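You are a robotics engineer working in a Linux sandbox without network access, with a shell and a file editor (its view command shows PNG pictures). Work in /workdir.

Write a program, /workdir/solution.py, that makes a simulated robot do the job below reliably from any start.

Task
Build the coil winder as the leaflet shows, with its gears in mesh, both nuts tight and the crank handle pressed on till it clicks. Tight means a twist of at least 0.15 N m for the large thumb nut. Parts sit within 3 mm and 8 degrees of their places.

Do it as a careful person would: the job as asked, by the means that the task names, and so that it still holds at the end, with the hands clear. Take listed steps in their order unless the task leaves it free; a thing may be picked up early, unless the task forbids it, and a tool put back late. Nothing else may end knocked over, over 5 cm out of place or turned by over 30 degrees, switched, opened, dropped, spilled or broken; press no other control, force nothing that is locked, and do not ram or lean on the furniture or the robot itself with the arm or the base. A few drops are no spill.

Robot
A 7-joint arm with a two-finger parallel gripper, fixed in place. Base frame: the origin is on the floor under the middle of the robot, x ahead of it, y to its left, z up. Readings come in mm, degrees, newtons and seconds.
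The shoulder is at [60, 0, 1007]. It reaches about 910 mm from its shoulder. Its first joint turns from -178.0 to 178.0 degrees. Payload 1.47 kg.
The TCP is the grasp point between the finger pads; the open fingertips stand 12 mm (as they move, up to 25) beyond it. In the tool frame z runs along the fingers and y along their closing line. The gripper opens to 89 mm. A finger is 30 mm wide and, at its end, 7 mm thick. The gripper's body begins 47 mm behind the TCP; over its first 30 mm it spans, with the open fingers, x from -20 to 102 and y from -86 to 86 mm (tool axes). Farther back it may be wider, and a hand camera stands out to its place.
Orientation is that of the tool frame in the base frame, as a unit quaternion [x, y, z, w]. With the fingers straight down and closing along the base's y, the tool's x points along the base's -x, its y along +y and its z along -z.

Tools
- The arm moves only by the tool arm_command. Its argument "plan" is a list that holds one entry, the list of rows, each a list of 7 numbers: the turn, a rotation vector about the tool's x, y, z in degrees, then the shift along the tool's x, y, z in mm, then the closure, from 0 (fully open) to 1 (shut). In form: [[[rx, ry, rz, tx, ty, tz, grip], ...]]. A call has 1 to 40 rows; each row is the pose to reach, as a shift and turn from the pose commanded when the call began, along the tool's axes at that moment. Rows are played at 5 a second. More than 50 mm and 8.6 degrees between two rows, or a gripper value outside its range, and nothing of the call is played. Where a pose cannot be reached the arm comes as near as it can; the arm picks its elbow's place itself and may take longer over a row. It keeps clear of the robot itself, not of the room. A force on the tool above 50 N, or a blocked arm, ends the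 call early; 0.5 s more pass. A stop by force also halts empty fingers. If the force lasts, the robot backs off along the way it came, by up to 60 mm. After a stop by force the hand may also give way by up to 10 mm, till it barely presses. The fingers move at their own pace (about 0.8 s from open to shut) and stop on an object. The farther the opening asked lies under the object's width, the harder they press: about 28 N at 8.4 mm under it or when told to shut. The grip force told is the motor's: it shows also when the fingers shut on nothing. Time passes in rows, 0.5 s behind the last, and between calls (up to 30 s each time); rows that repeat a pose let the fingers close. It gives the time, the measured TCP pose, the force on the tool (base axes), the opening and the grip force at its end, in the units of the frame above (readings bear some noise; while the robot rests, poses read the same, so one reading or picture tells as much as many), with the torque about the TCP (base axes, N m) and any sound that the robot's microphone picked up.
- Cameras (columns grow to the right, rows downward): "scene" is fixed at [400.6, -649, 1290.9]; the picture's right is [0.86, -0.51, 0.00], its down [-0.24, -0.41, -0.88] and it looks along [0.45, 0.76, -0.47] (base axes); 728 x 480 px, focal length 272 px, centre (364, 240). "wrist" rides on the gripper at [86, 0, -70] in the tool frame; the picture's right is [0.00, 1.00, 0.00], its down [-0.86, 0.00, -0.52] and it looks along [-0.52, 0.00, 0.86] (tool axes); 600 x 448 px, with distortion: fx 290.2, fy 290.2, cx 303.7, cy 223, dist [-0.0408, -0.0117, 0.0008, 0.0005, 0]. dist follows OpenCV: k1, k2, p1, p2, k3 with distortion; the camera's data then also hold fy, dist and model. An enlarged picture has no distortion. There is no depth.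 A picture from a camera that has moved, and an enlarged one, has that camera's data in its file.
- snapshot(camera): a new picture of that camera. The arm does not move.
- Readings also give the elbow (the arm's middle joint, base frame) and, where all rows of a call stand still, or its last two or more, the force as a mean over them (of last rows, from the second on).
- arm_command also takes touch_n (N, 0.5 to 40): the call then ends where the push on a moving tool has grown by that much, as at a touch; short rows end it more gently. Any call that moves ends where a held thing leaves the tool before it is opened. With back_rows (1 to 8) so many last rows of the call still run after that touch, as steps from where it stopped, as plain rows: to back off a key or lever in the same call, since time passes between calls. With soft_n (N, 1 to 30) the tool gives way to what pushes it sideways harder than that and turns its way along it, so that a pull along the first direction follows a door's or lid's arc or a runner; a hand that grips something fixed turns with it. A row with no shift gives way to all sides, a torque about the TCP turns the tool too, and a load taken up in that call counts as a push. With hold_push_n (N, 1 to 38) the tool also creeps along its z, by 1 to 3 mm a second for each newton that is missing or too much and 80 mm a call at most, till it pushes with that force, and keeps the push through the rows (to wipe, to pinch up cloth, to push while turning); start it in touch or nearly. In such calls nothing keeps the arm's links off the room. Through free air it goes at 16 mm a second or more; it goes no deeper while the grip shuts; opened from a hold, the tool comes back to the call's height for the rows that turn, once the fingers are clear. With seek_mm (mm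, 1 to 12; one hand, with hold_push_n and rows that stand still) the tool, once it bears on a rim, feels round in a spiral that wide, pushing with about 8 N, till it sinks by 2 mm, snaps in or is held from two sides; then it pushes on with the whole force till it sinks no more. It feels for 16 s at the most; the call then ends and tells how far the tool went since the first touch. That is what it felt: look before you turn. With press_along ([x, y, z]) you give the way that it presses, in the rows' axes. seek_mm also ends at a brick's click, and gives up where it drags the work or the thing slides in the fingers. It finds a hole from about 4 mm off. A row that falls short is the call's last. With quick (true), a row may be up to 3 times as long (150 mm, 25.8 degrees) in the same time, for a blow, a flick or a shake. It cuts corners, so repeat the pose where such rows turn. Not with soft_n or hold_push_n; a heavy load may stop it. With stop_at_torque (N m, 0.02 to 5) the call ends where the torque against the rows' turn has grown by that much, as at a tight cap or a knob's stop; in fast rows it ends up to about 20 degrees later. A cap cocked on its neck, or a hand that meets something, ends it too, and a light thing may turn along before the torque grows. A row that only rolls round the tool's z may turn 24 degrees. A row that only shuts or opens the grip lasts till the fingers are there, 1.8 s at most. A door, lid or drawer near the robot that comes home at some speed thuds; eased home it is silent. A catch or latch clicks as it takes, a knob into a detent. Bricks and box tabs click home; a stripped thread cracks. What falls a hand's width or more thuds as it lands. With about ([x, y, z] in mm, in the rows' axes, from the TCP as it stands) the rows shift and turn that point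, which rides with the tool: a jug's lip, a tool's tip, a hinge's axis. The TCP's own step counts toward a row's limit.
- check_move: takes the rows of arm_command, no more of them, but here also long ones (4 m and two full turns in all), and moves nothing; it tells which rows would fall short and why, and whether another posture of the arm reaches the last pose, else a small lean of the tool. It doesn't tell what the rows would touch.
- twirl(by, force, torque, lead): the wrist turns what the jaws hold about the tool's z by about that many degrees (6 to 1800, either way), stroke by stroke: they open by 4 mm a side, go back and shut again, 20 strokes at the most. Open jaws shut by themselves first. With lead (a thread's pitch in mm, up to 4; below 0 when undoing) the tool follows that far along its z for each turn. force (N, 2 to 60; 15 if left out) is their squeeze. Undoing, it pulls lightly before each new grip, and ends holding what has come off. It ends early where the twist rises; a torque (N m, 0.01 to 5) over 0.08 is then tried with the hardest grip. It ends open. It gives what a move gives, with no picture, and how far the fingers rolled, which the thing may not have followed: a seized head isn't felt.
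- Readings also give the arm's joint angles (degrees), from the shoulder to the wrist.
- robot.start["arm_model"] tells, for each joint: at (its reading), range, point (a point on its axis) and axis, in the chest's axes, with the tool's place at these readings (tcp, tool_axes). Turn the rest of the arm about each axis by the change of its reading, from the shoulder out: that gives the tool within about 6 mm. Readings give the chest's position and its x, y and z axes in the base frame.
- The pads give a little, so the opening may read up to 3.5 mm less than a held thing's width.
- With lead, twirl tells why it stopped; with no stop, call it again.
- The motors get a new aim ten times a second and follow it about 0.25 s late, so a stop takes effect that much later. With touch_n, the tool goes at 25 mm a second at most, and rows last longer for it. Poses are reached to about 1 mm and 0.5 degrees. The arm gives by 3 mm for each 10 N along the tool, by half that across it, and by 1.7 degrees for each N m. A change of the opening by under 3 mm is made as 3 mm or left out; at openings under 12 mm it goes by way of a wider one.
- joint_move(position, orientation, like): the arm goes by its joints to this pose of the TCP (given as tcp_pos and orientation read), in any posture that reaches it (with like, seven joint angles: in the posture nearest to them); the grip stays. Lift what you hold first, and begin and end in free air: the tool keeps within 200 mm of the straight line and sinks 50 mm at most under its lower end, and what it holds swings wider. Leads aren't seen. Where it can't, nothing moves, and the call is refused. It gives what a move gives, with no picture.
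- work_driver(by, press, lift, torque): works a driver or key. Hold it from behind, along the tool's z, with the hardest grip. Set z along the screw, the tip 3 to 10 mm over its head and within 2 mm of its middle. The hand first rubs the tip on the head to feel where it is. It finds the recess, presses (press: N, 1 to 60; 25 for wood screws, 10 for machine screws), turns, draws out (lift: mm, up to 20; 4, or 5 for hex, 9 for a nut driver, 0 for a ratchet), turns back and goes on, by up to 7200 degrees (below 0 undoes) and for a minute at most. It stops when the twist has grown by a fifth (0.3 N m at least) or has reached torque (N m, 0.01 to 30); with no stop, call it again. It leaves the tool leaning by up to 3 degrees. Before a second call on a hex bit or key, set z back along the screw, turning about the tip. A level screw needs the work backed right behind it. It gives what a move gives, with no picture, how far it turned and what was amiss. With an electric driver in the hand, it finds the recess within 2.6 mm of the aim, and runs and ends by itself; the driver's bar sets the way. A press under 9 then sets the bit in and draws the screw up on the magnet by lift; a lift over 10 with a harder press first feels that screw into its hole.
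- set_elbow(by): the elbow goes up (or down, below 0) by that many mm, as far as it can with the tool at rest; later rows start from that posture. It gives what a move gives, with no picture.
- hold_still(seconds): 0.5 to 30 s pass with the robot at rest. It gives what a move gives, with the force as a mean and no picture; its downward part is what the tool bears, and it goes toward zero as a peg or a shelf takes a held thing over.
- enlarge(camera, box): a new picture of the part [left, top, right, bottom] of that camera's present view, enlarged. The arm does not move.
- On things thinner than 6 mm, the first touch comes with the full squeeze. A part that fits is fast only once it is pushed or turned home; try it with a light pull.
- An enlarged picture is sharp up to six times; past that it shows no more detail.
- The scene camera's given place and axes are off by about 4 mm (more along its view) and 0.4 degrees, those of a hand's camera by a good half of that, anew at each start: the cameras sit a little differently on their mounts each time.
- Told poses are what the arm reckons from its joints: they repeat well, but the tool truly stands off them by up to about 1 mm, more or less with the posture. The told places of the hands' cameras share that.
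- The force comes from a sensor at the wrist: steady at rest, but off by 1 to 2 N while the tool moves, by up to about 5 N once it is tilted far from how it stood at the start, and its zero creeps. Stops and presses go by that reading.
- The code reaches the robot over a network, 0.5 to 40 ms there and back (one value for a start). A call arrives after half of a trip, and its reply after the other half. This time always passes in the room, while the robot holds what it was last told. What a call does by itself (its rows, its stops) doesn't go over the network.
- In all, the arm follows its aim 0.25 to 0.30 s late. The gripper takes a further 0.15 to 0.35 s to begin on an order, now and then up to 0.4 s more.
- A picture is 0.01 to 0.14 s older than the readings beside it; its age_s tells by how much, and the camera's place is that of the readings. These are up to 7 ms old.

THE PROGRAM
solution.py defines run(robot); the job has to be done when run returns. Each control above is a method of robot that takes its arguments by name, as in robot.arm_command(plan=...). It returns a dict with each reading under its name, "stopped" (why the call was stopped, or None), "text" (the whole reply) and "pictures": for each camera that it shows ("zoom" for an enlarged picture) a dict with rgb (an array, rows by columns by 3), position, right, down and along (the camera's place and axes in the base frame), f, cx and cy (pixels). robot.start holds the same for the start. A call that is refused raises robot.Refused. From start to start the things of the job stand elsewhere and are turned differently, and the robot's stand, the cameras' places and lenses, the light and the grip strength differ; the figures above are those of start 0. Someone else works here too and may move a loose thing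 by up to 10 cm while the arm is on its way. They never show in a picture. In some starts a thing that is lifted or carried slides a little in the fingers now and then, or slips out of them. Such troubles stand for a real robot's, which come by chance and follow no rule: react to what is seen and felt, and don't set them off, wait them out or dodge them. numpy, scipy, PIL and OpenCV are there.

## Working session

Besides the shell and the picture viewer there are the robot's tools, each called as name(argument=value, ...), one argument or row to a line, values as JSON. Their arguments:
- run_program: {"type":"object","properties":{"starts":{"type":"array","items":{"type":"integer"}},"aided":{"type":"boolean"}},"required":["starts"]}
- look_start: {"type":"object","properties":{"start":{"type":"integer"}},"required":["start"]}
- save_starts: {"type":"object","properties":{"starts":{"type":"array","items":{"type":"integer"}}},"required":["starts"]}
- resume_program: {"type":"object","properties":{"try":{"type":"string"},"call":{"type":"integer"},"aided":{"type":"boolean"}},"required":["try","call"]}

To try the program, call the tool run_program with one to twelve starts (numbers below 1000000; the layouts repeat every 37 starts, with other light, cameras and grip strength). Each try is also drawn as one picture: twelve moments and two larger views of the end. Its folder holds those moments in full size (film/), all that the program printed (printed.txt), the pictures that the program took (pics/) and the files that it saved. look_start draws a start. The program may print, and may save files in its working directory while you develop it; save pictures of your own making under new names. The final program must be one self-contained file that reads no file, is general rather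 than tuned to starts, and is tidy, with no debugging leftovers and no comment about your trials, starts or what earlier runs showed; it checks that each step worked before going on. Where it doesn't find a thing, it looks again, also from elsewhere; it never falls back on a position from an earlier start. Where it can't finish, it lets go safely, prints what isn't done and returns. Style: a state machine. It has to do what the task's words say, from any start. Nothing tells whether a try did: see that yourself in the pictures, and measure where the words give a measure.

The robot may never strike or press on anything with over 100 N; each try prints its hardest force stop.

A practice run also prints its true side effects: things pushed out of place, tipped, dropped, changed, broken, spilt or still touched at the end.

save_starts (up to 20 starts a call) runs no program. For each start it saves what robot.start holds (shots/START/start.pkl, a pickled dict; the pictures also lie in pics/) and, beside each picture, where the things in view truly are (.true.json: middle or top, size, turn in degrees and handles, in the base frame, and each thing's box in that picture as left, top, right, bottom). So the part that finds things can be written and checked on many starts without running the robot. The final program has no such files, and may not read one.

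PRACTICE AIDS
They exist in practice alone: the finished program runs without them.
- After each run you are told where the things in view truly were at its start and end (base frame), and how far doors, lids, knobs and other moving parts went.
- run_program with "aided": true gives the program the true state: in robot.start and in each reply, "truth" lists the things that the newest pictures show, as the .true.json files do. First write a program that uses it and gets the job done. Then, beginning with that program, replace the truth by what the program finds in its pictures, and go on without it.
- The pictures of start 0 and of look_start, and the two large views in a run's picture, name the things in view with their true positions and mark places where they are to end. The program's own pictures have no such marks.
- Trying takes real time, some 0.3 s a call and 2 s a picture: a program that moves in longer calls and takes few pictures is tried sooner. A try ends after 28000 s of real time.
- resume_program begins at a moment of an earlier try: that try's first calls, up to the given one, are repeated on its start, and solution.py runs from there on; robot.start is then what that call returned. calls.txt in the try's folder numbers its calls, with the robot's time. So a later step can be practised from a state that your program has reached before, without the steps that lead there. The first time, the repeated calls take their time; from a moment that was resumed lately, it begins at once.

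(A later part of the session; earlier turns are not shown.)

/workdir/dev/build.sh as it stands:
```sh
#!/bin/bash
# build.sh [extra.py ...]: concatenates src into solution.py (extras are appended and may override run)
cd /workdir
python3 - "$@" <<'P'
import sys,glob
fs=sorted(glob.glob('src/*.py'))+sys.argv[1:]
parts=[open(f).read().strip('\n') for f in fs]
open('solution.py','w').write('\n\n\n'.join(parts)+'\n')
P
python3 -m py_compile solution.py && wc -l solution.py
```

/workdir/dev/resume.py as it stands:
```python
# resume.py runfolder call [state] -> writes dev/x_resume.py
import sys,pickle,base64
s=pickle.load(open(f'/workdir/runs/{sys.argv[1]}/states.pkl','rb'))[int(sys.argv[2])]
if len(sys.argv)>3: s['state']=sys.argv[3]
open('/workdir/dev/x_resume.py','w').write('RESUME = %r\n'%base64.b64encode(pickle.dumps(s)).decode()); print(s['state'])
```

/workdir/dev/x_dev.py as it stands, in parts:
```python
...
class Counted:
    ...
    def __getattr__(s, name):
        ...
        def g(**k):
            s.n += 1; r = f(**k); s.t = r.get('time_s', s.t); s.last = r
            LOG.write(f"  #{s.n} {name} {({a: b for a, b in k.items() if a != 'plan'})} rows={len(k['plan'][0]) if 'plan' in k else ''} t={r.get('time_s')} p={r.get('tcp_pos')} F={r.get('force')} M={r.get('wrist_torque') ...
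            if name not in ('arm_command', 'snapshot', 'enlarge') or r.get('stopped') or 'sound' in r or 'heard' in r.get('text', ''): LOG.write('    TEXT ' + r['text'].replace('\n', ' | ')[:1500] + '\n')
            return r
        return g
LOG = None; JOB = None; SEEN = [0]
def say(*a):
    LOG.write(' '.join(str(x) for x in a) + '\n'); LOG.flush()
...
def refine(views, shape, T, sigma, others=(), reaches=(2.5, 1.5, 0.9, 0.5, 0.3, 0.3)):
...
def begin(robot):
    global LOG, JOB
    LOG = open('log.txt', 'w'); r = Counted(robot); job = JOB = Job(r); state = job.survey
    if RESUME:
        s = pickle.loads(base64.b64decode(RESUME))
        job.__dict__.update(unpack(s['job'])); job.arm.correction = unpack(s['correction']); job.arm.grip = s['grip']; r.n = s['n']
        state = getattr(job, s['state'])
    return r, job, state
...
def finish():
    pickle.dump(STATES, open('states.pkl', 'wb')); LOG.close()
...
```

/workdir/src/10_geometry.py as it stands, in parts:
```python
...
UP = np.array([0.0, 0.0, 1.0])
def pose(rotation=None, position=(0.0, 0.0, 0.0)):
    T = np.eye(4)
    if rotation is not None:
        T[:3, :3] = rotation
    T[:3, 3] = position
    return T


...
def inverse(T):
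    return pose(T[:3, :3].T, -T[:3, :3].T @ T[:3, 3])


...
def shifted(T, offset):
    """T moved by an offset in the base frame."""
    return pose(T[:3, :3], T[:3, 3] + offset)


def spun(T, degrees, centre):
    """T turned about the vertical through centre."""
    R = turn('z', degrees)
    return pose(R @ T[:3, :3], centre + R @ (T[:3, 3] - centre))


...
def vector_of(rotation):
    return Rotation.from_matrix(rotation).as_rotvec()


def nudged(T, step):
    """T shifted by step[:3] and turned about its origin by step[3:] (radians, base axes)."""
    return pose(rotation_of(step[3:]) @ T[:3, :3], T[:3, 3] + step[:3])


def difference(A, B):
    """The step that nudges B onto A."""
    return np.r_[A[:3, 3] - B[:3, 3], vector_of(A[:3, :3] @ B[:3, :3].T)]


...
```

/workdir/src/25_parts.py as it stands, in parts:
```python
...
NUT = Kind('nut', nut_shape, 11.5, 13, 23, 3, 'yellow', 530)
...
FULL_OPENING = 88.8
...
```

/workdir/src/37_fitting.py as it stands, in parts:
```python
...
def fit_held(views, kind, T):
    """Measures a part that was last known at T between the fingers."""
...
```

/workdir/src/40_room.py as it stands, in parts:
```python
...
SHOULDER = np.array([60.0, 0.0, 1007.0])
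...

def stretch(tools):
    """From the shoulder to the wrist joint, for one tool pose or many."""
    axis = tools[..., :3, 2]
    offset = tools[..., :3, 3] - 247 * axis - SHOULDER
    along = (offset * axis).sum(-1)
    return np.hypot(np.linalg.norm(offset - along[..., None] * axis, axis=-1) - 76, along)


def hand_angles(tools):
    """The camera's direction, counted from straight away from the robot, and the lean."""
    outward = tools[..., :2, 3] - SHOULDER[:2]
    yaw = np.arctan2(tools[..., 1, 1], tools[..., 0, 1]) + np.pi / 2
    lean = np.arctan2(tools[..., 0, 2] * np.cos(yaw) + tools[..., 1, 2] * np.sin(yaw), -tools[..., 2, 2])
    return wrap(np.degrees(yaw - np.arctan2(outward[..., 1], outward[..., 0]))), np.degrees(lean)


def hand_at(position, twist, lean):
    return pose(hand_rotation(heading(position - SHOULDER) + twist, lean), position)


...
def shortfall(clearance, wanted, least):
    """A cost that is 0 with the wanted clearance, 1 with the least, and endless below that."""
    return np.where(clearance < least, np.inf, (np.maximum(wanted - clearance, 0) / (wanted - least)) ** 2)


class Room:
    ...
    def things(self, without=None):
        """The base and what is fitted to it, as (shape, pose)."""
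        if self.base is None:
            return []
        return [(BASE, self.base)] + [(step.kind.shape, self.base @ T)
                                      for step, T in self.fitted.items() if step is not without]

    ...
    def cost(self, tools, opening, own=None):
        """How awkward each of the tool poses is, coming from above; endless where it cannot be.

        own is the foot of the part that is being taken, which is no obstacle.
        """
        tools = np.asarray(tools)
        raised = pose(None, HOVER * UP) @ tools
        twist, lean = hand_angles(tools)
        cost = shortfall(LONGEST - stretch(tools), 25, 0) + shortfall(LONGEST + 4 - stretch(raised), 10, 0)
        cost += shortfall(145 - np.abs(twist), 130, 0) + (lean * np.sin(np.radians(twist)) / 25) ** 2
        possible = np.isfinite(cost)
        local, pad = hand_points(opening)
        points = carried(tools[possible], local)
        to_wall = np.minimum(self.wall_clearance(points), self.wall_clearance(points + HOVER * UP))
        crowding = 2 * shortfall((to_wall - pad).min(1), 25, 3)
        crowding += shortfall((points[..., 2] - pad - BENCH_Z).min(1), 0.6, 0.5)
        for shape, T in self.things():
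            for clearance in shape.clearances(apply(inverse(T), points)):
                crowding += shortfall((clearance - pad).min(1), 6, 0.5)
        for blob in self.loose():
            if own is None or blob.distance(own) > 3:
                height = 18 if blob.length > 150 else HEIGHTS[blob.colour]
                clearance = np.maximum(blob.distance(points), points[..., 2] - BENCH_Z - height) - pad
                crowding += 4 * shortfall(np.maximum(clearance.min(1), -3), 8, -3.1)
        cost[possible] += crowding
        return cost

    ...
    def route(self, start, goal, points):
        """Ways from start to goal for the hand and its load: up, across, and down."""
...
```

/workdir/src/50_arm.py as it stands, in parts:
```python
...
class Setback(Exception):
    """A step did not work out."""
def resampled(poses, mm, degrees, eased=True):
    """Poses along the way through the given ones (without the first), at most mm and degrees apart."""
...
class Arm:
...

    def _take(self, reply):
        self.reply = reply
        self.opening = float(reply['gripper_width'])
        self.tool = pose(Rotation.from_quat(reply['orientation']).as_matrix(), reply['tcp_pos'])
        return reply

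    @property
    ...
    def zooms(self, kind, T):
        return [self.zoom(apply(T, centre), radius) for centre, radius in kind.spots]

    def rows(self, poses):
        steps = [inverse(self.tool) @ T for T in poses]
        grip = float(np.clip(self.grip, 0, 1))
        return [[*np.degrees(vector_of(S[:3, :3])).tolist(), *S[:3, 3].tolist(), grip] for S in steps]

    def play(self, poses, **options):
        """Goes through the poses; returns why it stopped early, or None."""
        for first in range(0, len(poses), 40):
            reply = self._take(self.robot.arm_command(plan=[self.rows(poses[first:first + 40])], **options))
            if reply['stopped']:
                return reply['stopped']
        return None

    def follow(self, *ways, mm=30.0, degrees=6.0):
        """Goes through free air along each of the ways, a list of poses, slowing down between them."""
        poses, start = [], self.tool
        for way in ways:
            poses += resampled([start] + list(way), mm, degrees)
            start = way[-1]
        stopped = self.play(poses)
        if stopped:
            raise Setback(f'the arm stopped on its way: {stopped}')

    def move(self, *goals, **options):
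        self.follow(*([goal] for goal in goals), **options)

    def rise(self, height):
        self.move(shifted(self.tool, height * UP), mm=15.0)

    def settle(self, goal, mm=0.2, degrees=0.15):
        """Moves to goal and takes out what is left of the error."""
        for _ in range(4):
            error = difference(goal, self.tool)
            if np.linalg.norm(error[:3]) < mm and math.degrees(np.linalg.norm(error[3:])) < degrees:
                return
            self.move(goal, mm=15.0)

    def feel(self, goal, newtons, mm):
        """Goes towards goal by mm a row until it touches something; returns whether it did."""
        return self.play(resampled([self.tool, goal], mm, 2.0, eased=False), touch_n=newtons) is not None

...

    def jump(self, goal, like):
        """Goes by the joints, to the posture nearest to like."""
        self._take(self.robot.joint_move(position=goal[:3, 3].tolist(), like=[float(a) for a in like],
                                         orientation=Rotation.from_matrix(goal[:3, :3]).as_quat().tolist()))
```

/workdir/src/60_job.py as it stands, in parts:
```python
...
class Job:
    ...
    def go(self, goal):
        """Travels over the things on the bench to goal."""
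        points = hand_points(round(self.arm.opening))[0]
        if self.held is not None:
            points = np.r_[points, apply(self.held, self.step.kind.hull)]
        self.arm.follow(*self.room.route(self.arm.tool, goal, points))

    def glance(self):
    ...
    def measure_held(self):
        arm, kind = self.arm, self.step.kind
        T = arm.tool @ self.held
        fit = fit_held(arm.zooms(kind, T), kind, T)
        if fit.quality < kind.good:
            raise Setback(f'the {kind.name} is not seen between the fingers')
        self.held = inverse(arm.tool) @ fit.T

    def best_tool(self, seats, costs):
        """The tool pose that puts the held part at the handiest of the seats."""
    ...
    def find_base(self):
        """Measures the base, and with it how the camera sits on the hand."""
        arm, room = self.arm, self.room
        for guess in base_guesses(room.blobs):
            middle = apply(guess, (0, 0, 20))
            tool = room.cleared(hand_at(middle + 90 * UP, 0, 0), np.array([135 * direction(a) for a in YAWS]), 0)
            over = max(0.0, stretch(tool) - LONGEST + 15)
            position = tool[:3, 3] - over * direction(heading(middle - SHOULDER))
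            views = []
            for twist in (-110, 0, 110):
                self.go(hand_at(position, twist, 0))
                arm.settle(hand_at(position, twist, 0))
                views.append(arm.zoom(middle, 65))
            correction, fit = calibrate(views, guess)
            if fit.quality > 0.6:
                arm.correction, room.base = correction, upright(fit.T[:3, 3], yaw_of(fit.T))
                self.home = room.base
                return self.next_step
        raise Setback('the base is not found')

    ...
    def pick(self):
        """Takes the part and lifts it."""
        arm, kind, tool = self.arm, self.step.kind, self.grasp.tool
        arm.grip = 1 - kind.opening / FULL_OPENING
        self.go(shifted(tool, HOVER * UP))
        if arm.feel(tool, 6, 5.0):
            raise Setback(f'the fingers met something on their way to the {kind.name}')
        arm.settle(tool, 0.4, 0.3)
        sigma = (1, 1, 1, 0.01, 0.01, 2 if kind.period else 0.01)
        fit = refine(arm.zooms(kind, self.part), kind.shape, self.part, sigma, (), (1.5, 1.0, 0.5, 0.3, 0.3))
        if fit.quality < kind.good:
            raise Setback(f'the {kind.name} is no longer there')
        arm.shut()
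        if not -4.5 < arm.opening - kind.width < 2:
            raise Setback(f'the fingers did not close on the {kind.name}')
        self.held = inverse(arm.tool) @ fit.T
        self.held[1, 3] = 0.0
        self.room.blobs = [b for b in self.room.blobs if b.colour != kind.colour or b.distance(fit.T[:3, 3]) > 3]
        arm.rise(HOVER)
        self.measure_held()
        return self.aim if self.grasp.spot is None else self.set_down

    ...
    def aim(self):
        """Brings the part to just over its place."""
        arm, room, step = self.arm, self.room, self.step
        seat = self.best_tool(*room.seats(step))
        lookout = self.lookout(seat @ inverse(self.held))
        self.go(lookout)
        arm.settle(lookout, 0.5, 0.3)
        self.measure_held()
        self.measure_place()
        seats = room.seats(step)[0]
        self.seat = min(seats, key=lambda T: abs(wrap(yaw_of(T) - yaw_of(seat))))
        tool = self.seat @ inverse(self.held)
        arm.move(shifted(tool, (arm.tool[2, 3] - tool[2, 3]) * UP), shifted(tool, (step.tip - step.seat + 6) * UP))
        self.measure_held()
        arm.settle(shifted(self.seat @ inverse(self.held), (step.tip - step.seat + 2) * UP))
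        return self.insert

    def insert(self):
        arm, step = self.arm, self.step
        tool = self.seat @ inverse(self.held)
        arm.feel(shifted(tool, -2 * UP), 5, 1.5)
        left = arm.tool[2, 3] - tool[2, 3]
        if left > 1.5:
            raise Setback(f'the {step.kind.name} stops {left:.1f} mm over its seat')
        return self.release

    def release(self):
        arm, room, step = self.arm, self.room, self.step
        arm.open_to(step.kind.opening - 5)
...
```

```bash
cd /workdir
python3 - <<'E'
p='src/40_room.py'; s=open(p).read()
a=s.index('def stretch('); b=s.index('def hand_angles(')
s=s[:a]+'''def wrist_joint(tools):
    """From the shoulder to the wrist joint, which lies 76 mm beside the tool's axis; for one pose or many."""
    axis = tools[..., :3, 2]
    offset = tools[..., :3, 3] - 247 * axis - SHOULDER
    beside = offset - (offset * axis).sum(-1, keepdims=True) * axis
    return offset - 76 * beside / np.linalg.norm(beside, axis=-1, keepdims=True)


def stretch(tools):
    return np.linalg.norm(wrist_joint(tools), axis=-1)


def wrist_bend(tools):
    """About the angle between the forearm and the tool, with the elbow up; the arm is clumsy near 0."""
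    wrist = wrist_joint(tools)
    length, flat = np.linalg.norm(wrist, axis=-1), np.linalg.norm(wrist[..., :2], axis=-1)
    corner = np.arccos(np.clip((351.2 ** 2 + length ** 2 - 297.7 ** 2) / (2 * 351.2 * length), -1, 1))
    slope = np.arctan2(wrist[..., 2], flat) - corner - math.radians(12.7)
    outward = (wrist[..., :2] * tools[..., :2, 2]).sum(-1) / flat
    return np.degrees(np.arccos(np.clip(outward * np.cos(slope) + tools[..., 2, 2] * np.sin(slope), -1, 1)))


'''+s[b:]
s=s.replace('''        possible = np.isfinite(cost)
''','''        cost += 3 * shortfall(wrist_bend(tools), 26, -1) * 2
        possible = np.isfinite(cost)
''').replace("3 * shortfall(wrist_bend(tools), 26, -1) * 2","8 * shortfall(wrist_bend(tools), 26, -1)")
open(p,'w').write(s)

p='src/50_arm.py'; s=open(p).read()
s=s.replace('''    def _take(self, reply):
        self.reply = reply
        self.opening = float(reply['gripper_width'])
        self.tool = pose(Rotation.from_quat(reply['orientation']).as_matrix(), reply['tcp_pos'])
        return reply
''','''    def _take(self, reply, aim=None):
        """Notes a reply; aim, the pose that rows count from, is the measured one unless it is known better."""
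        self.reply = reply
        self.opening = float(reply['gripper_width'])
        self.tool = pose(Rotation.from_quat(reply['orientation']).as_matrix(), reply['tcp_pos'])
        known = aim is not None and not reply['stopped'] and np.linalg.norm(difference(aim, self.tool)[:3]) < 2.0
        self.aim = nudged(aim, 0.3 * difference(self.tool, aim)) if known else self.tool
        return reply
''')
a=s.index('    def rows(self'); b=s.index('    def jump(')
s=s[:a]+'''    def rows(self, poses):
        steps = [inverse(self.aim) @ T for T in poses]
        grip = float(np.clip(self.grip, 0, 1))
        return [[*np.degrees(vector_of(S[:3, :3])).tolist(), *S[:3, 3].tolist(), grip] for S in steps]

    def play(self, poses, **options):
        """Goes through the poses; returns why it stopped early, or None."""
        for first in range(0, len(poses), 40):
            batch = poses[first:first + 40]
            reply = self._take(self.robot.arm_command(plan=[self.rows(batch)], **options), batch[-1])
            if reply['stopped']:
                return reply['stopped']
        return None

    def follow(self, *ways, mm=30.0, degrees=6.0):
        """Goes through free air along each of the ways, a list of poses, slowing down between them."""
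        poses, start = [], self.aim
        for way in ways:
            poses += resampled([start] + list(way), mm, degrees)
            start = way[-1]
        stopped = self.play(poses + [start])
        if stopped:
            raise Setback(f'the arm stopped on its way: {stopped}')

    def move(self, *goals, **options):
        self.follow(*([goal] for goal in goals), **options)

    def rise(self, height):
        self.move(shifted(self.aim, height * UP), mm=15.0)

    def settle(self, goal):
        """Moves to goal, and again if the arm ends far off."""
        for _ in range(2):
            error = difference(goal, self.tool)
            if np.linalg.norm(error[:3]) < 0.8 and math.degrees(np.linalg.norm(error[3:])) < 0.25:
                return
            self.move(goal, mm=15.0)

    def feel(self, goal, newtons, mm):
        """Goes towards goal by mm a row until it touches something; returns whether it did."""
        return self.play(resampled([self.aim, goal], mm, 2.0, eased=False), touch_n=newtons) is not None

    def seek(self, newtons, mm):
        """Presses straight down, feeling round for a way in."""
        self.play([self.aim] * 2, hold_push_n=newtons, seek_mm=mm, press_along=(-self.aim[2, :3]).tolist())

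    def open_to(self, opening):
        self.grip = 1 - min(opening, FULL_OPENING) / FULL_OPENING
        self.play([self.aim] * 2)

    def shut(self):
        self.grip = 1.0
        self.play([self.aim] * 2)

    def lift_elbow(self):
        """Brings the elbow back to the top when it has wandered to one side."""
        if abs(self.reply['joint angles'][2]) > 15:
            self._take(self.robot.set_elbow(by=150))

'''+s[b:]
open(p,'w').write(s)

p='src/60_job.py'; s=open(p).read()
s=s.replace("arm.settle(tool, 0.4, 0.3)","arm.settle(tool)").replace("        arm.settle(lookout, 0.5, 0.3)\n","").replace("                arm.settle(hand_at(position, twist, 0))\n","")
s=s.replace("        self.arm.follow(*self.room.route(self.arm.tool, goal, points))\n","        self.arm.follow(*self.room.route(self.arm.aim, goal, points))\n        self.arm.lift_elbow()\n")
s=s.replace('''        fit = fit_held(arm.zooms(kind, T), kind, T)
''','''        views = arm.zooms(kind, T)
        fit = fit_held(views, kind, views[0].tool @ self.held)
''').replace("        self.held = inverse(arm.tool) @ fit.T\n\n    def best_tool","        self.held = inverse(views[0].tool) @ fit.T\n\n    def best_tool")
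s=s.replace('''        arm.feel(shifted(tool, -2 * UP), 5, 1.5)
        left = arm.tool[2, 3] - tool[2, 3]
''','''        arm.feel(shifted(tool, -2 * UP), 5, 1.5)
        say('left',arm.tool[:3,3]-tool[:3,3])
        if step.kind is NUT: return None
        if arm.tool[2, 3] - tool[2, 3] > 1.2:
            arm.seek(10, 3)
        left = arm.tool[2, 3] - tool[2, 3]
        say('left',arm.tool[:3,3]-tool[:3,3])
''')
open(p,'w').write(s)
p='dev/x_dev.py'; s=open(p).read()
s=s.replace("LOG.write('    TEXT ' + r['text'].replace('\\n', ' | ')[:1500] + '\\n')","LOG.write('    TEXT ' + ' | '.join(l for l in r['text'].split('\\n') if not l.startswith(('time_s', 'tcp_pos', 'orient', 'force', 'wrist_t', 'gripper_w', 'joint', 'elbow', 'chest', 'stopped in'))) + '\\n')")
s=s.replace("if name not in ('arm_command', 'snapshot', 'enlarge') or r.get('stopped') or 'sound' in r or 'heard' in r.get('text', ''):","if name not in ('arm_command', 'snapshot', 'enlarge') or r.get('stopped') or any(w in r.get('text', '') for w in ('sound', 'heard', 'click', 'thud', 'crack')):")
s=s.replace('''            LOG.write(f"  #{s.n} {name}''','''            if name not in ('snapshot', 'enlarge'): LOG.write(f"  #{s.n} {name.replace('arm_command', '')}''')
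s=s.replace("{({a: b for a, b in k.items() if a != 'plan'})}","{({a: b for a, b in k.items() if a not in ('plan', 'press_along', 'position', 'orientation', 'like')})}")
s=s.replace("q={r.get('joint angles')} stop={r.get('stopped')}","q={[round(a) for a in r.get('joint angles', [])]} {(r.get('stopped') or '')[:90]}")
open(p,'w').write(s)
E
dev/build.sh dev/x_dev.py
```

```text
1507 solution.py
```

run_program(
  starts=[7],
)

```text
start 7: the program ran to its end; ended at 304 s after 203 calls; force stops 0; side effects: cw nut1 is still touched; picture: runs/013_start7/film.png
truly, at the start (base frame, mm): winder base middle [507.0, 275.0, 755.0], turned -97.0 degrees; orange crank gear middle [371.0, 387.0, 752.0], turned -103.0 degrees; teal double gear middle [462.0, 560.0, 741.0], turned -106.0 degrees; yellow spindle gear middle [474.0, 481.0, 746.0], turned 160.0 degrees; walnut top plate middle [526.0, 31.0, 745.0], turned -85.0 degrees; white pillar middle [537.0, 538.0, 743.0], turned 44.0 degrees; white pillar middle [565.0, 468.0, 743.0], turned -37.0 degrees; red hand wheel middle [343.0, 273.0, 743.0], turned 12.0 degrees; blue bobbin middle [482.0, -116.0, 746.0], turned 20.0 degrees; large thumb nut middle [455.0, 73.0, 737.0], turned 142.0 degrees; large thumb nut middle [367.0, 165.0, 737.0], turned -63.0 degrees; black crank handle middle [408.0, 269.0, 739.0], turned 71.0 degrees
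truly, at the end (base frame, mm): winder base middle [507.0, 275.0, 755.0], turned -97.0 degrees; orange crank gear middle [512.0, 313.0, 766.0], turned -97.0 degrees; teal double gear middle [507.0, 274.0, 754.0], turned -97.0 degrees; yellow spindle gear middle [502.0, 237.0, 772.0], turned 174.0 degrees; walnut top plate middle [507.0, 275.0, 771.0], turned 83.0 degrees; white pillar middle [518.0, 362.0, 755.0], turned -101.0 degrees; red hand wheel middle [343.0, 273.0, 743.0], turned 12.0 degrees; blue bobbin middle [482.0, -116.0, 746.0], turned 20.0 degrees; large thumb nut middle [455.0, 73.0, 737.0], turned 142.0 degrees; large thumb nut middle [517.0, 362.0, 786.0], turned -26.0 degrees; black crank handle middle [408.0, 269.0, 739.0], turned 71.0 degrees; winder leaflet middle [719.0, 490.0, 863.0], turned -90.0 degrees; plate rest middle [526.0, 31.0, 736.0], turned -85.0 degrees; turntable leaflet middle [721.0, 65.0, 863.0], turned 90.0 degrees; teal turntable base middle [940.0, 290.0, 748.0], turned 90.0 degrees
```

```bash
cd /workdir; sed -n '/call .* locate the orange/,$p' runs/013*/log.txt | grep -v '^  #.*{} rows' | cut -c1-230
```

```text
== call 25 t=52.7 locate the orange gear on its pin
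  #27 set_elbow {'by': 150} rows= t=59.5 p=[372.9, 384.7, 834.5] F=[-0.1, 0.1, 0.2] M=[-0.01, -0.02, -0.01] w=88.8 q=[35, 16, 17, 121, -7, 44, -21] 
    TEXT gripper_force: 0.0 | out of reach, approached as far as the arm can: row 1
 fit005 fit_standing q=0.93 n=390 d=[0.26 0.01 0.33 0.   0.   0.78] at=[371.17 386.69 730.33] yaw=76.5 tilt=0.0
== call 29 t=59.5 pick the orange gear on its pin
  #31  {'touch_n': 6} rows=13 t=66.5 p=[371.0, 386.8, 770.2] F=[-0.2, 0.3, 0.3] M=[-0.04, -0.04, 0.0] w=30.5 q=[39, 24, 12, 122, -8, 35, 10] 
 fit006 pick q=0.91 n=301 d=[-0.07 -0.21 -0.21  0.    0.    0.04] at=[371.1  386.48 730.12] yaw=76.6 tilt=0.0
 fit007 fit_held q=0.85 n=254 d=[ 0.43  0.46  0.01  0.02  0.08 -0.03] at=[371.06 386.52 795.65] yaw=76.5 tilt=0.5
== call 37 t=72.0 aim the orange gear on its pin
 fit008 fit_held q=0.88 n=254 d=[-0.1  -0.15 -0.31  0.13 -0.11 -0.02] at=[477.15 251.64 795.43] yaw=83.0 tilt=0.3
 fit009 measure_place q=0.85 n=163 d=[ 0.08 -0.12  0.04  0.    0.   -0.01] at=[507.62 274.31 730.07] yaw=-96.8 tilt=0.0
 fit010 fit_held q=0.88 n=254 d=[-0.01 -0.01 -0.01 -0.02 -0.    0.03] at=[511.65 312.54 781.9 ] yaw=83.1 tilt=0.2
== call 44 t=78.6 insert the orange gear on its pin
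  #45  {'touch_n': 5} rows=25 t=84.4 p=[512.2, 312.4, 783.6] F=[-0.3, 0.3, 0.0] M=[-0.06, -0.02, 0.0] w=16.0 q=[29, 30, 6, 109, -5, 41, -15] stopped in row 25: the force on the tool changed by as much as was asked; the commanded p
    TEXT gripper_force: 28.0
left [0.35 0.04 0.13]
left [0.35 0.04 0.13]
== call 45 t=84.4 release the orange gear on its pin
== call 47 t=87.3 check the orange gear on its pin
 fit011 check q=0.91 n=387 d=[-0.02 -0.14  0.94  0.    0.    0.03] at=[512.12 312.33 744.01] yaw=83.3 tilt=0.0
== call 48 t=87.3 next_step the orange gear on its pin
== call 48 t=87.3 locate the riser on the yellow pin
 fit012 fit_standing q=0.88 n=152 d=[ 0.29  0.35 -0.03 -0.    0.   -0.  ] at=[520.23 654.7  729.97] yaw=58.3 tilt=0.0
== call 51 t=91.5 pick the riser on the yellow pin
  #53  {'touch_n': 6} rows=13 t=96.2 p=[516.6, 649.8, 759.6] F=[0.3, 0.9, 0.5] M=[-0.17, 0.06, -0.02] w=29.5 q=[51, 74, 9, 42, -9, 45, -1] 
 fit013 pick q=0.93 n=152 d=[-0.17 -0.17  0.23 -0.    0.    0.  ] at=[520.06 654.53 730.2 ] yaw=58.3 tilt=0.0
 fit014 fit_held q=0.67 n=105 d=[ 0.11  0.05 -0.41 -0.22  0.18  0.  ] at=[518.87 654.97 794.99] yaw=58.3 tilt=0.4
== call 58 t=100.7 aim the riser on the yellow pin
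  #60 set_elbow {'by': 150} rows= t=106.6 p=[463.9, 258.4, 832.9] F=[0.0, 0.0, 0.1] M=[0.0, 0.0, 0.0] w=16.0 q=[67, 11, -30, 133, -26, 31, 86] 
    TEXT gripper_force: 27.7 | out of reach, approached as far as the arm can: row 1
 fit015 fit_held q=0.59 n=105 d=[-0.02  0.   -0.1  -0.07  0.1  -0.  ] at=[469.12 255.8  802.53] yaw=-26.8 tilt=0.1
 fit016 measure_place q=0.87 n=205 d=[ 0.39  0.14  0.1  -0.   -0.   -0.02] at=[507.92 274.57 730.12] yaw=-96.8 tilt=0.0
 fit017 fit_held q=0.62 n=105 d=[-0.01  0.    0.02  0.05  0.06 -0.  ] at=[503.81 235.87 782.65] yaw=-26.8 tilt=0.1
== call 65 t=109.0 insert the riser on the yellow pin
  #66  {'touch_n': 5} rows=25 t=114.7 p=[498.0, 239.3, 773.7] F=[-0.3, -0.3, 0.8] M=[0.04, -0.01, 0.02] w=16.0 q=[63, 23, -31, 131, -19, 20, 80] stopped in row 25: the force on the tool changed by as much as was asked; the command
    TEXT gripper_force: 28.1
left [-0.15  0.24 -0.06]
left [-0.15  0.24 -0.06]
== call 66 t=114.7 release the riser on the yellow pin
== call 68 t=117.6 check the riser on the yellow pin
 fit018 check q=0.89 n=114 d=[-0.4   0.09  0.    0.    0.   -0.  ] at=[502.98 236.5  743.12] yaw=-26.8 tilt=0.0
== call 69 t=117.6 next_step the riser on the yellow pin
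== call 69 t=117.6 locate the teal gear on the middle pin
 fit019 fit_standing q=1.00 n=272 d=[ 0.03 -0.33 -0.06  0.   -0.   -0.24] at=[461.91 560.12 729.94] yaw=-105.7 tilt=0.0
== call 72 t=122.3 pick the teal gear on the middle pin
  #74  {'touch_n': 6} rows=14 t=128.8 p=[462.7, 560.2, 763.7] F=[-0.4, 0.0, -0.1] M=[0.01, -0.06, 0.0] w=70.5 q=[51, 59, 6, 61, -6, 60, -8] 
 fit020 pick q=1.00 n=272 d=[ 0.1  -0.15  0.12  0.   -0.    0.02] at=[462.01 559.96 730.06] yaw=-105.6 tilt=0.0
 fit021 fit_held q=0.99 n=272 d=[ 0.33  0.47 -0.27  0.27 -0.3  -0.03] at=[461.63 560.39 794.15] yaw=-105.6 tilt=0.2
== call 79 t=133.8 aim the teal gear on the middle pin
 fit022 fit_held q=1.00 n=272 d=[ 0.02  0.02  0.07 -0.06 -0.02  0.02] at=[481.52 227.15 802.19] yaw=-96.5 tilt=0.2
 fit023 measure_place q=1.00 n=139 d=[ 0.02 -0.33  0.01 -0.    0.   -0.01] at=[507.55 274.1  730.03] yaw=-96.8 tilt=0.0
 fit024 measure_place q=0.87 n=336 d=[ 0.22  0.02  0.22  0.    0.   -0.07] at=[512.31 312.28 743.25] yaw=83.2 tilt=0.0
 fit025 fit_held q=1.00 n=272 d=[-0.02 -0.01 -0.02  0.02  0.02 -0.02] at=[508.17 273.92 782.19] yaw=-96.5 tilt=0.2
== call 87 t=141.7 insert the teal gear on the middle pin
  #88  {'touch_n': 5} rows=25 t=147.6 p=[508.1, 273.9, 777.1] F=[-0.6, 0.0, 0.3] M=[-0.02, -0.07, 0.0] w=56.0 q=[30, 27, 2, 115, -2, 39, -40] stopped in row 25: the force on the tool changed by as much as was asked; the commanded 
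    TEXT gripper_force: 27.5
left [ 0.6  -0.02  0.31]
left [ 0.6  -0.02  0.31]
== call 88 t=147.6 release the teal gear on the middle pin
== call 90 t=150.4 check the teal gear on the middle pin
 fit026 check q=0.98 n=228 d=[ 0.   -0.06  0.47  0.   -0.   -0.27] at=[507.56 274.04 743.5 ] yaw=-96.9 tilt=0.0
== call 91 t=150.4 next_step the teal gear on the middle pin
== call 91 t=150.4 locate the yellow gear on the riser
 fit027 fit_standing q=0.62 n=236 d=[-0.   -0.43 -0.11  0.   -0.   -0.4 ] at=[474.7  480.44 729.89] yaw=69.7 tilt=0.0
== call 94 t=153.7 pick the yellow gear on the riser
  #96  {'touch_n': 6} rows=14 t=160.0 p=[474.4, 479.7, 767.9] F=[-0.2, 0.4, 0.6] M=[-0.05, -0.03, -0.01] w=30.0 q=[46, 43, 4, 90, -3, 43, -9] 
 fit028 pick q=0.56 n=231 d=[-0.08  0.39 -0.09  0.   -0.   -0.07] at=[474.62 480.83 729.79] yaw=69.7 tilt=0.0
 fit029 fit_held q=0.48 n=151 d=[-0.01  0.15  0.17 -0.03  0.2  -0.37] at=[474.1  480.82 795.57] yaw=69.2 tilt=0.3
 fit030 fit_held q=0.79 n=149 d=[ 1.83  2.89  2.02  2.07 -1.44  0.17] at=[473.91 480.11 795.02] yaw=39.7 tilt=0.5
== call 102 t=165.6 aim the yellow gear on the riser
 fit031 fit_held q=0.75 n=149 d=[ 0.16  0.49  0.27  0.41 -0.11  0.14] at=[475.2  188.84 803.12] yaw=53.5 tilt=0.1
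 fit032 measure_place q=0.95 n=84 d=[-0.1   0.07 -0.    0.    0.   -0.  ] at=[507.43 274.5  730.02] yaw=-96.8 tilt=0.0
 fit033 measure_place q=1.00 n=205 d=[-0.27 -0.16  0.16  0.   -0.   -0.04] at=[507.76 274.34 743.17] yaw=-97.0 tilt=0.0
 fit034 fit_held q=0.72 n=150 d=[ 0.07  0.18  0.08  0.17 -0.11 -0.14] at=[502.19 236.69 781.47] yaw=53.8 tilt=0.3
== call 110 t=173.8 insert the yellow gear on the riser
  #111  {'touch_n': 5} rows=17 t=177.7 p=[502.9, 235.0, 793.1] F=[-1.2, -0.3, 4.4] M=[-0.09, 0.0, -0.01] w=15.5 q=[24, 20, 3, 124, 4, 34, -50] 
left [0.47 0.05 0.14]
left [0.47 0.05 0.14]
== call 111 t=177.7 release the yellow gear on the riser
== call 113 t=181.2 check the yellow gear on the riser
 fit035 check q=0.81 n=235 d=[-0.02 -0.08  0.74  0.    0.    0.13] at=[502.88 236.26 755.76] yaw=53.8 tilt=0.0
== call 114 t=181.2 next_step the yellow gear on the riser
== call 114 t=181.2 locate the pillar at the orange end
== call 116 t=185.9 locate the pillar at the orange end
 fit036 fit_standing q=0.86 n=169 d=[ 0.18  0.25  0.6  -0.    0.   -0.  ] at=[565.28 467.47 730.6 ] yaw=77.8 tilt=0.0
== call 119 t=188.1 pick the pillar at the orange end
  #121  {'touch_n': 6} rows=13 t=193.3 p=[564.3, 468.1, 764.5] F=[-0.1, 0.3, 0.3] M=[-0.04, -0.01, -0.02] w=32.0 q=[38, 59, 11, 62, -17, 60, -85] 
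 fit037 pick q=0.89 n=169 d=[ 0.3   0.05 -0.13  0.    0.   -0.  ] at=[565.58 467.52 730.47] yaw=77.8 tilt=0.0
 fit038 fit_held q=0.72 n=123 d=[ 0.12  0.01 -0.5   0.1   0.06  0.  ] at=[565.56 466.9  794.4 ] yaw=77.8 tilt=0.1
== call 125 t=197.0 aim the pillar at the orange end
 fit039 fit_held q=0.89 n=121 d=[-0.06  0.09  0.04  0.04  0.18 -0.  ] at=[489.57 314.38 802.74] yaw=13.4 tilt=0.0
 fit040 measure_place q=0.66 n=62 d=[ 0.05 -0.42 -0.   -0.    0.   -0.  ] at=[507.59 274.01 730.02] yaw=-96.8 tilt=0.0
 fit041 fit_held q=0.96 n=123 d=[ 0.07  0.13  0.11 -0.   -0.07 -0.  ] at=[517.49 361.8  786.76] yaw=13.4 tilt=0.1
== call 132 t=204.8 insert the pillar at the orange end
  #133  {'touch_n': 5} rows=29 t=211.2 p=[518.7, 363.3, 776.7] F=[-0.3, -0.4, 3.0] M=[0.03, 0.04, 0.0] w=18.0 q=[38, 38, 2, 95, -5, 51, -31] 
left [0.5  0.61 0.21]
left [0.5  0.61 0.21]
== call 133 t=211.2 release the pillar at the orange end
== call 135 t=214.0 check the pillar at the orange end
 fit042 check q=0.77 n=138 d=[ 0.28  0.7   0.35  0.    0.   -0.  ] at=[518.23 362.2  742.37] yaw=13.2 tilt=0.0
== call 136 t=214.0 next_step the pillar at the orange end
== call 136 t=214.0 locate the pillar at the yellow end
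 fit043 fit_standing q=0.83 n=168 d=[-0.2  -0.09  0.6   0.    0.    0.  ] at=[537.13 538.52 730.6 ] yaw=92.4 tilt=0.0
== call 139 t=216.9 pick the pillar at the yellow end
  #141  {'touch_n': 6} rows=13 t=222.0 p=[537.2, 537.3, 764.2] F=[0.0, 0.3, 0.4] M=[-0.06, 0.0, -0.01] w=32.0 q=[45, 64, 6, 52, -4, 60, -23] 
 fit044 pick q=0.89 n=169 d=[-0.06 -0.22 -0.4   0.   -0.   -0.  ] at=[537.07 538.3  730.2 ] yaw=92.4 tilt=0.0
 fit045 fit_held q=0.90 n=123 d=[ 0.2   0.3  -0.2   0.2  -0.02 -0.  ] at=[536.99 537.78 794.82] yaw=92.4 tilt=0.1
== call 146 t=226.5 aim the pillar at the yellow end
 fit046 fit_held q=0.83 n=123 d=[-0.08 -0.07 -0.13  0.03 -0.06  0.  ] at=[435.78 151.79 801.49] yaw=43.0 tilt=0.1
 fit047 measure_place q=0.55 n=74 d=[-0.06  0.02  0.03  0.    0.    0.  ] at=[507.47 274.45 730.05] yaw=-96.8 tilt=0.0
 fit048 fit_held q=0.80 n=123 d=[ 0.07  0.04  0.1   0.03 -0.01 -0.  ] at=[496.4  187.59 786.77] yaw=43.0 tilt=0.2
== call 153 t=235.1 insert the pillar at the yellow end
  #154  {'touch_n': 5} rows=29 t=241.7 p=[496.1, 186.7, 777.0] F=[-0.3, 0.0, 1.0] M=[-0.03, -0.01, -0.01] w=18.0 q=[32, 18, -9, 131, 5, 28, -4] stopped in row 29: the force on the tool changed by as much as was asked; the commande
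    TEXT gripper_force: 28.0
left [-0.18  0.06  0.22]
left [-0.18  0.06  0.22]
== call 154 t=241.7 release the pillar at the yellow end
== call 156 t=244.6 check the pillar at the yellow end
 fit049 check q=0.84 n=133 d=[-0.21 -0.11  0.89  0.   -0.   -0.  ] at=[496.9  186.85 742.94] yaw=43.2 tilt=0.0
== call 157 t=244.6 next_step the pillar at the yellow end
== call 157 t=244.6 locate the top plate
  #159 set_elbow {'by': 150} rows= t=251.8 p=[526.5, 12.4, 830.9] F=[0.0, 0.3, 0.2] M=[-0.05, 0.0, 0.0] w=26.5 q=[26, 13, -26, 127, 15, 44, 73] 
    TEXT gripper_force: 0.0 | out of reach, approached as far as the arm can: row 1
 fit050 fit_standing q=0.97 n=275 d=[-0.1   0.42 -0.21  0.    0.    0.44] at=[526.55  30.29 741.79] yaw=95.3 tilt=0.0
== call 160 t=251.8 pick the top plate
  #162 set_elbow {'by': 150} rows= t=255.7 p=[528.2, 13.1, 831.8] F=[-0.3, 0.2, 0.2] M=[-0.05, -0.03, -0.01] w=49.5 q=[26, 13, -26, 127, 15, 43, 74] 
    TEXT gripper_force: 0.0 | out of reach, approached as far as the arm can: row 1
  #163  {'touch_n': 6} rows=14 t=259.1 p=[528.0, 13.1, 765.6] F=[0.1, -0.1, 0.0] M=[0.0, 0.01, 0.0] w=49.5 q=[22, 22, -22, 128, 24, 35, 66] 
 fit051 pick q=0.92 n=242 d=[-0.04  0.3  -0.17 -0.   -0.   -0.05] at=[526.51  30.6  741.62] yaw=95.2 tilt=0.0
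 fit052 fit_held q=0.99 n=230 d=[-0.04 -0.16  0.12 -0.15 -0.1  -0.04] at=[526.03  30.94 806.72] yaw=95.2 tilt=0.1
== call 171 t=264.3 aim the top plate
 fit053 fit_held q=0.35 n=231 d=[ 0.59 -0.33 -0.13  0.32  1.44  0.55] at=[542.36 214.05 802.99] yaw=-96.3 tilt=1.6
 fit054 fit_held q=1.00 n=231 d=[ 0.02  0.1   0.7  -0.62  0.08  0.06] at=[541.79 214.48 799.83] yaw=-96.8 tilt=2.3
 fit055 measure_place q=0.95 n=80 d=[-0.25 -0.61  0.04  0.   -0.    0.  ] at=[507.29 273.82 730.06] yaw=-96.8 tilt=0.0
 fit056 fit_held q=0.96 n=235 d=[ 0.01 -0.02  0.   -0.01 -0.    0.  ] at=[506.59 273.65 793.34] yaw=-96.5 tilt=0.3
== call 181 t=276.5 insert the top plate
  #182  {'touch_n': 5} rows=16 t=280.2 p=[509.9, 292.8, 794.5] F=[-0.7, -0.1, 2.7] M=[0.08, -0.01, 0.02] w=36.0 q=[32, 29, 3, 107, -10, 50, -42] 
left [ 0.52  0.32 -0.31]
left [ 0.52  0.32 -0.31]
== call 182 t=280.2 release the top plate
== call 184 t=283.1 check the top plate
 fit057 check q=0.95 n=142 d=[-0.41  0.3  -0.19  0.    0.   -0.09] at=[506.87 274.12 767.87] yaw=-96.8 tilt=0.0
== call 186 t=283.1 next_step the top plate
== call 186 t=283.1 locate the nut at the orange end
 fit058 fit_standing q=0.79 n=161 d=[-0.83 -0.48 -0.43  0.   -0.   -0.  ] at=[366.67 164.94 729.57] yaw=26.4 tilt=0.0
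== call 189 t=287.0 pick the nut at the orange end
  #191  {'touch_n': 6} rows=14 t=292.0 p=[368.3, 165.8, 758.8] F=[-0.2, -0.1, -0.2] M=[0.01, -0.03, 0.0] w=37.5 q=[29, 7, -1, 149, 1, 29, 1] 
 fit059 pick q=0.86 n=161 d=[ 0.51  0.01  0.46  0.   -0.    0.  ] at=[367.19 164.95 730.02] yaw=26.4 tilt=0.0
 fit060 fit_held q=0.88 n=116 d=[-0.12 -0.13 -0.45  0.24  0.21  0.  ] at=[366.38 164.7  795.12] yaw=26.4 tilt=0.3
== call 195 t=295.6 aim the nut at the orange end
 fit061 fit_held q=0.85 n=113 d=[-0.09 -0.24 -0.25 -0.27 -0.61 -0.  ] at=[482.07 299.77 802.11] yaw=63.3 tilt=0.7
 fit062 measure_place q=1.00 n=24 d=[-0.16 -0.44  0.02  0.   -0.    0.  ] at=[507.38 273.99 730.04] yaw=-96.8 tilt=0.0
 fit063 fit_held q=0.82 n=114 d=[-0.07 -0.11 -0.1  -0.09  0.04 -0.  ] at=[517.47 361.34 786.95] yaw=62.9 tilt=0.3
== call 202 t=302.3 insert the nut at the orange end
  #203  {'touch_n': 5} rows=8 t=303.6 p=[518.5, 362.7, 808.7] F=[-0.6, -0.2, -0.3] M=[-0.02, -0.01, 0.0] w=22.8 q=[37, 36, 2, 93, -4, 56, -22] stopped in row 4: the force on the tool changed by as much as was asked; the commanded 
    TEXT gripper_force: 28.0
left [-0.13 -0.24  5.17]
```

```bash
cd /workdir
python3 dev/resume.py 013_start7 202; cat > dev/x_exp.py <<'E'
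def run(robot):
    r,job,state=begin(robot); arm=job.arm
    tool=job.seat@inverse(job.held); say('goal',tool[:3,3])
    for k in range(3):
        arm._take(r.twirl(by=1080,lead=1.0,torque=0.3))
        v=arm.zooms(NUT,job.seat)
        refine(v,NUT.shape,shifted(job.seat,(arm.tool[2,3]-tool[2,3])*UP),(1,1,2,.01,.01,.01),job.room.things())
    finish()
E
dev/build.sh dev/x_dev.py dev/x_resume.py dev/x_exp.py
```

```text
insert
1520 solution.py
```

resume_program(
  try="013_start7",
  call=203,
)

```text
start 7: the program ran to its end; ended at 483 s after 7 calls; force stops 0; side effects: none; picture: runs/014_start7/film.png
truly, at the start (base frame, mm): winder base middle [507.0, 275.0, 755.0], turned -97.0 degrees; orange crank gear middle [371.0, 387.0, 752.0], turned -103.0 degrees; teal double gear middle [462.0, 560.0, 741.0], turned -106.0 degrees; yellow spindle gear middle [474.0, 481.0, 746.0], turned 160.0 degrees; walnut top plate middle [526.0, 31.0, 745.0], turned -85.0 degrees; white pillar middle [537.0, 538.0, 743.0], turned 44.0 degrees; white pillar middle [565.0, 468.0, 743.0], turned -37.0 degrees; red hand wheel middle [343.0, 273.0, 743.0], turned 12.0 degrees; blue bobbin middle [482.0, -116.0, 746.0], turned 20.0 degrees; large thumb nut middle [455.0, 73.0, 737.0], turned 142.0 degrees; large thumb nut middle [367.0, 165.0, 737.0], turned -63.0 degrees; black crank handle middle [408.0, 269.0, 739.0], turned 71.0 degrees
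truly, at the end (base frame, mm): winder base middle [507.0, 275.0, 755.0], turned -97.0 degrees; orange crank gear middle [512.0, 313.0, 766.0], turned -97.0 degrees; teal double gear middle [507.0, 274.0, 754.0], turned -97.0 degrees; yellow spindle gear middle [502.0, 237.0, 772.0], turned 174.0 degrees; walnut top plate middle [506.0, 275.0, 771.0], turned 83.0 degrees; white pillar middle [518.0, 362.0, 755.0], turned -102.0 degrees; red hand wheel middle [343.0, 273.0, 743.0], turned 12.0 degrees; blue bobbin middle [482.0, -116.0, 746.0], turned 20.0 degrees; large thumb nut middle [455.0, 73.0, 737.0], turned 142.0 degrees; large thumb nut middle [517.0, 362.0, 780.0], turned -38.0 degrees; black crank handle middle [408.0, 269.0, 739.0], turned 71.0 degrees; winder leaflet middle [719.0, 490.0, 863.0], turned -90.0 degrees; plate rest middle [526.0, 31.0, 736.0], turned -85.0 degrees; turntable leaflet middle [721.0, 65.0, 863.0], turned 90.0 degrees; teal turntable base middle [940.0, 290.0, 748.0], turned 90.0 degrees
```

```bash
cd /workdir; cut -c1-700 runs/014*/log.txt; cat runs/014*/printed.txt | tail -5
```

```text
goal [518.63 362.94 803.53]
  #203 twirl {'by': 1080, 'lead': 1.0, 'torque': 0.3} rows= t=366.2 p=[519.1, 363.4, 806.9] F=[-0.3, 0.0, 0.0] M=[0.0, -0.03, 0.0] w=34.5 q=[54, 38, -19, 92, 13, 57, 148] 
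    TEXT mean force: [-0.31, -0.11, 0.34] | gripper_force: 0.0 | fingers rolled: 1080.0 | strokes: 7
 fit001 run q=0.76 n=160 d=[ 0.16  0.61 -0.63 -0.    0.    0.  ] at=[517.9  362.08 776.78] yaw=63.2 tilt=0.0
  #206 twirl {'by': 1080, 'lead': 1.0, 'torque': 0.3} rows= t=427.1 p=[519.4, 363.3, 807.2] F=[-0.5, -0.3, -0.1] M=[0.03, -0.07, 0.01] w=34.5 q=[57, 38, -23, 92, 16, 58, 176] 
    TEXT mean force: [-0.53, -0.33, -0.21] | gripper_force: 0.1 | fingers rolled: 930.0 | strokes: 6
 fit002 run q=0.82 n=160 d=[ 0.11  0.35 -3.27 -0.    0.    0.  ] at=[517.86 361.83 774.44] yaw=63.2 tilt=0.0
  #208 twirl {'by': 1080, 'lead': 1.0, 'torque': 0.3} rows= t=482.5 p=[518.7, 363.9, 808.3] F=[-0.1, -0.1, -0.3] M=[0.02, -0.02, 0.0] w=33.5 q=[35, 36, 4, 93, -4, 56, -83] the twist at the wrist rose to the torque asked for
    TEXT mean force: [-0.2, -0.09, -0.23] | gripper_force: 0.1 | fingers rolled: 244.0 | strokes: 7 | stopped: the twist at the wrist rose to the torque asked for
 fit003 run q=0.22 n=160 d=[ 0.2  -0.17 -1.48 -0.    0.   -0.  ] at=[517.95 361.31 777.33] yaw=63.2 tilt=0.0
```

```bash
cd /workdir; cat > dev/x_exp.py <<'E'
def run(robot):
    r,job,state=begin(robot); arm=job.arm; foot=job.seat[:3,3]
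    tool=job.seat@inverse(job.held); say('goal',tool[:3,3], hand_angles(tool))
    def arc(T,deg,drop,step=8):
        n=math.ceil(abs(deg)/step); return [shifted(spun(T,deg*k/n,foot),-drop*k/n*UP) for k in range(1,n+1)]
    def look():
        f=refine(arm.zooms(NUT,job.seat),NUT.shape,look.T,(1,1,2,.01,.01,.01),job.room.things()); look.T=f.T
    look.T=shifted(job.seat,5.2*UP)
    tw=hand_angles(tool)[0]
    arm.play(arc(arm.aim,-100-tw,1.0),stop_at_torque=0.08)
    start=shifted(spun(tool,100-tw,foot),1*UP)
    for k in range(14):
        arm.open_to(31); look()
        T=arm.aim; a=100-hand_angles(T)[0]
        arm.play(arc(shifted(spun(start,-a,foot),0*UP),a,0)+[start]); arm.shut()
        if arm.play(arc(start,-200,1.0),stop_at_torque=0.06): break
    arm.play([arm.aim]*3)
    for k in range(16):
        arm.play(arc(arm.aim,-4,0,2)+[spun(arm.aim,-4,foot)]*2)
        if abs(arm.reply['wrist_torque'][2])>.4: break
    arm.open_to(31); look()
    finish()
E
dev/build.sh dev/x_dev.py dev/x_resume.py dev/x_exp.py
```

```text
1534 solution.py
```

resume_program(
  try="013_start7",
  call=203,
)

```text
start 7: the program ran to its end; ended at 500 s after 76 calls; force stops 0; side effects: none; picture: runs/015_start7/film.png
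truly, at the start (base frame, mm): winder base middle [507.0, 275.0, 755.0], turned -97.0 degrees; orange crank gear middle [371.0, 387.0, 752.0], turned -103.0 degrees; teal double gear middle [462.0, 560.0, 741.0], turned -106.0 degrees; yellow spindle gear middle [474.0, 481.0, 746.0], turned 160.0 degrees; walnut top plate middle [526.0, 31.0, 745.0], turned -85.0 degrees; white pillar middle [537.0, 538.0, 743.0], turned 44.0 degrees; white pillar middle [565.0, 468.0, 743.0], turned -37.0 degrees; red hand wheel middle [343.0, 273.0, 743.0], turned 12.0 degrees; blue bobbin middle [482.0, -116.0, 746.0], turned 20.0 degrees; large thumb nut middle [455.0, 73.0, 737.0], turned 142.0 degrees; large thumb nut middle [367.0, 165.0, 737.0], turned -63.0 degrees; black crank handle middle [408.0, 269.0, 739.0], turned 71.0 degrees
truly, at the end (base frame, mm): winder base middle [507.0, 275.0, 755.0], turned -96.0 degrees; orange crank gear middle [511.0, 313.0, 766.0], turned -96.0 degrees; teal double gear middle [507.0, 274.0, 754.0], turned -97.0 degrees; yellow spindle gear middle [502.0, 236.0, 772.0], turned 174.0 degrees; walnut top plate middle [506.0, 275.0, 771.0], turned 83.0 degrees; white pillar middle [517.0, 362.0, 755.0], turned -101.0 degrees; red hand wheel middle [343.0, 273.0, 743.0], turned 12.0 degrees; blue bobbin middle [482.0, -116.0, 746.0], turned 20.0 degrees; large thumb nut middle [455.0, 73.0, 737.0], turned 142.0 degrees; large thumb nut middle [517.0, 362.0, 780.0], turned -36.0 degrees; black crank handle middle [408.0, 269.0, 739.0], turned 71.0 degrees; winder leaflet middle [719.0, 490.0, 863.0], turned -90.0 degrees; plate rest middle [526.0, 31.0, 736.0], turned -85.0 degrees; turntable leaflet middle [721.0, 65.0, 863.0],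 turned 90.0 degrees; teal turntable base middle [940.0, 290.0, 748.0], turned 90.0 degrees
```

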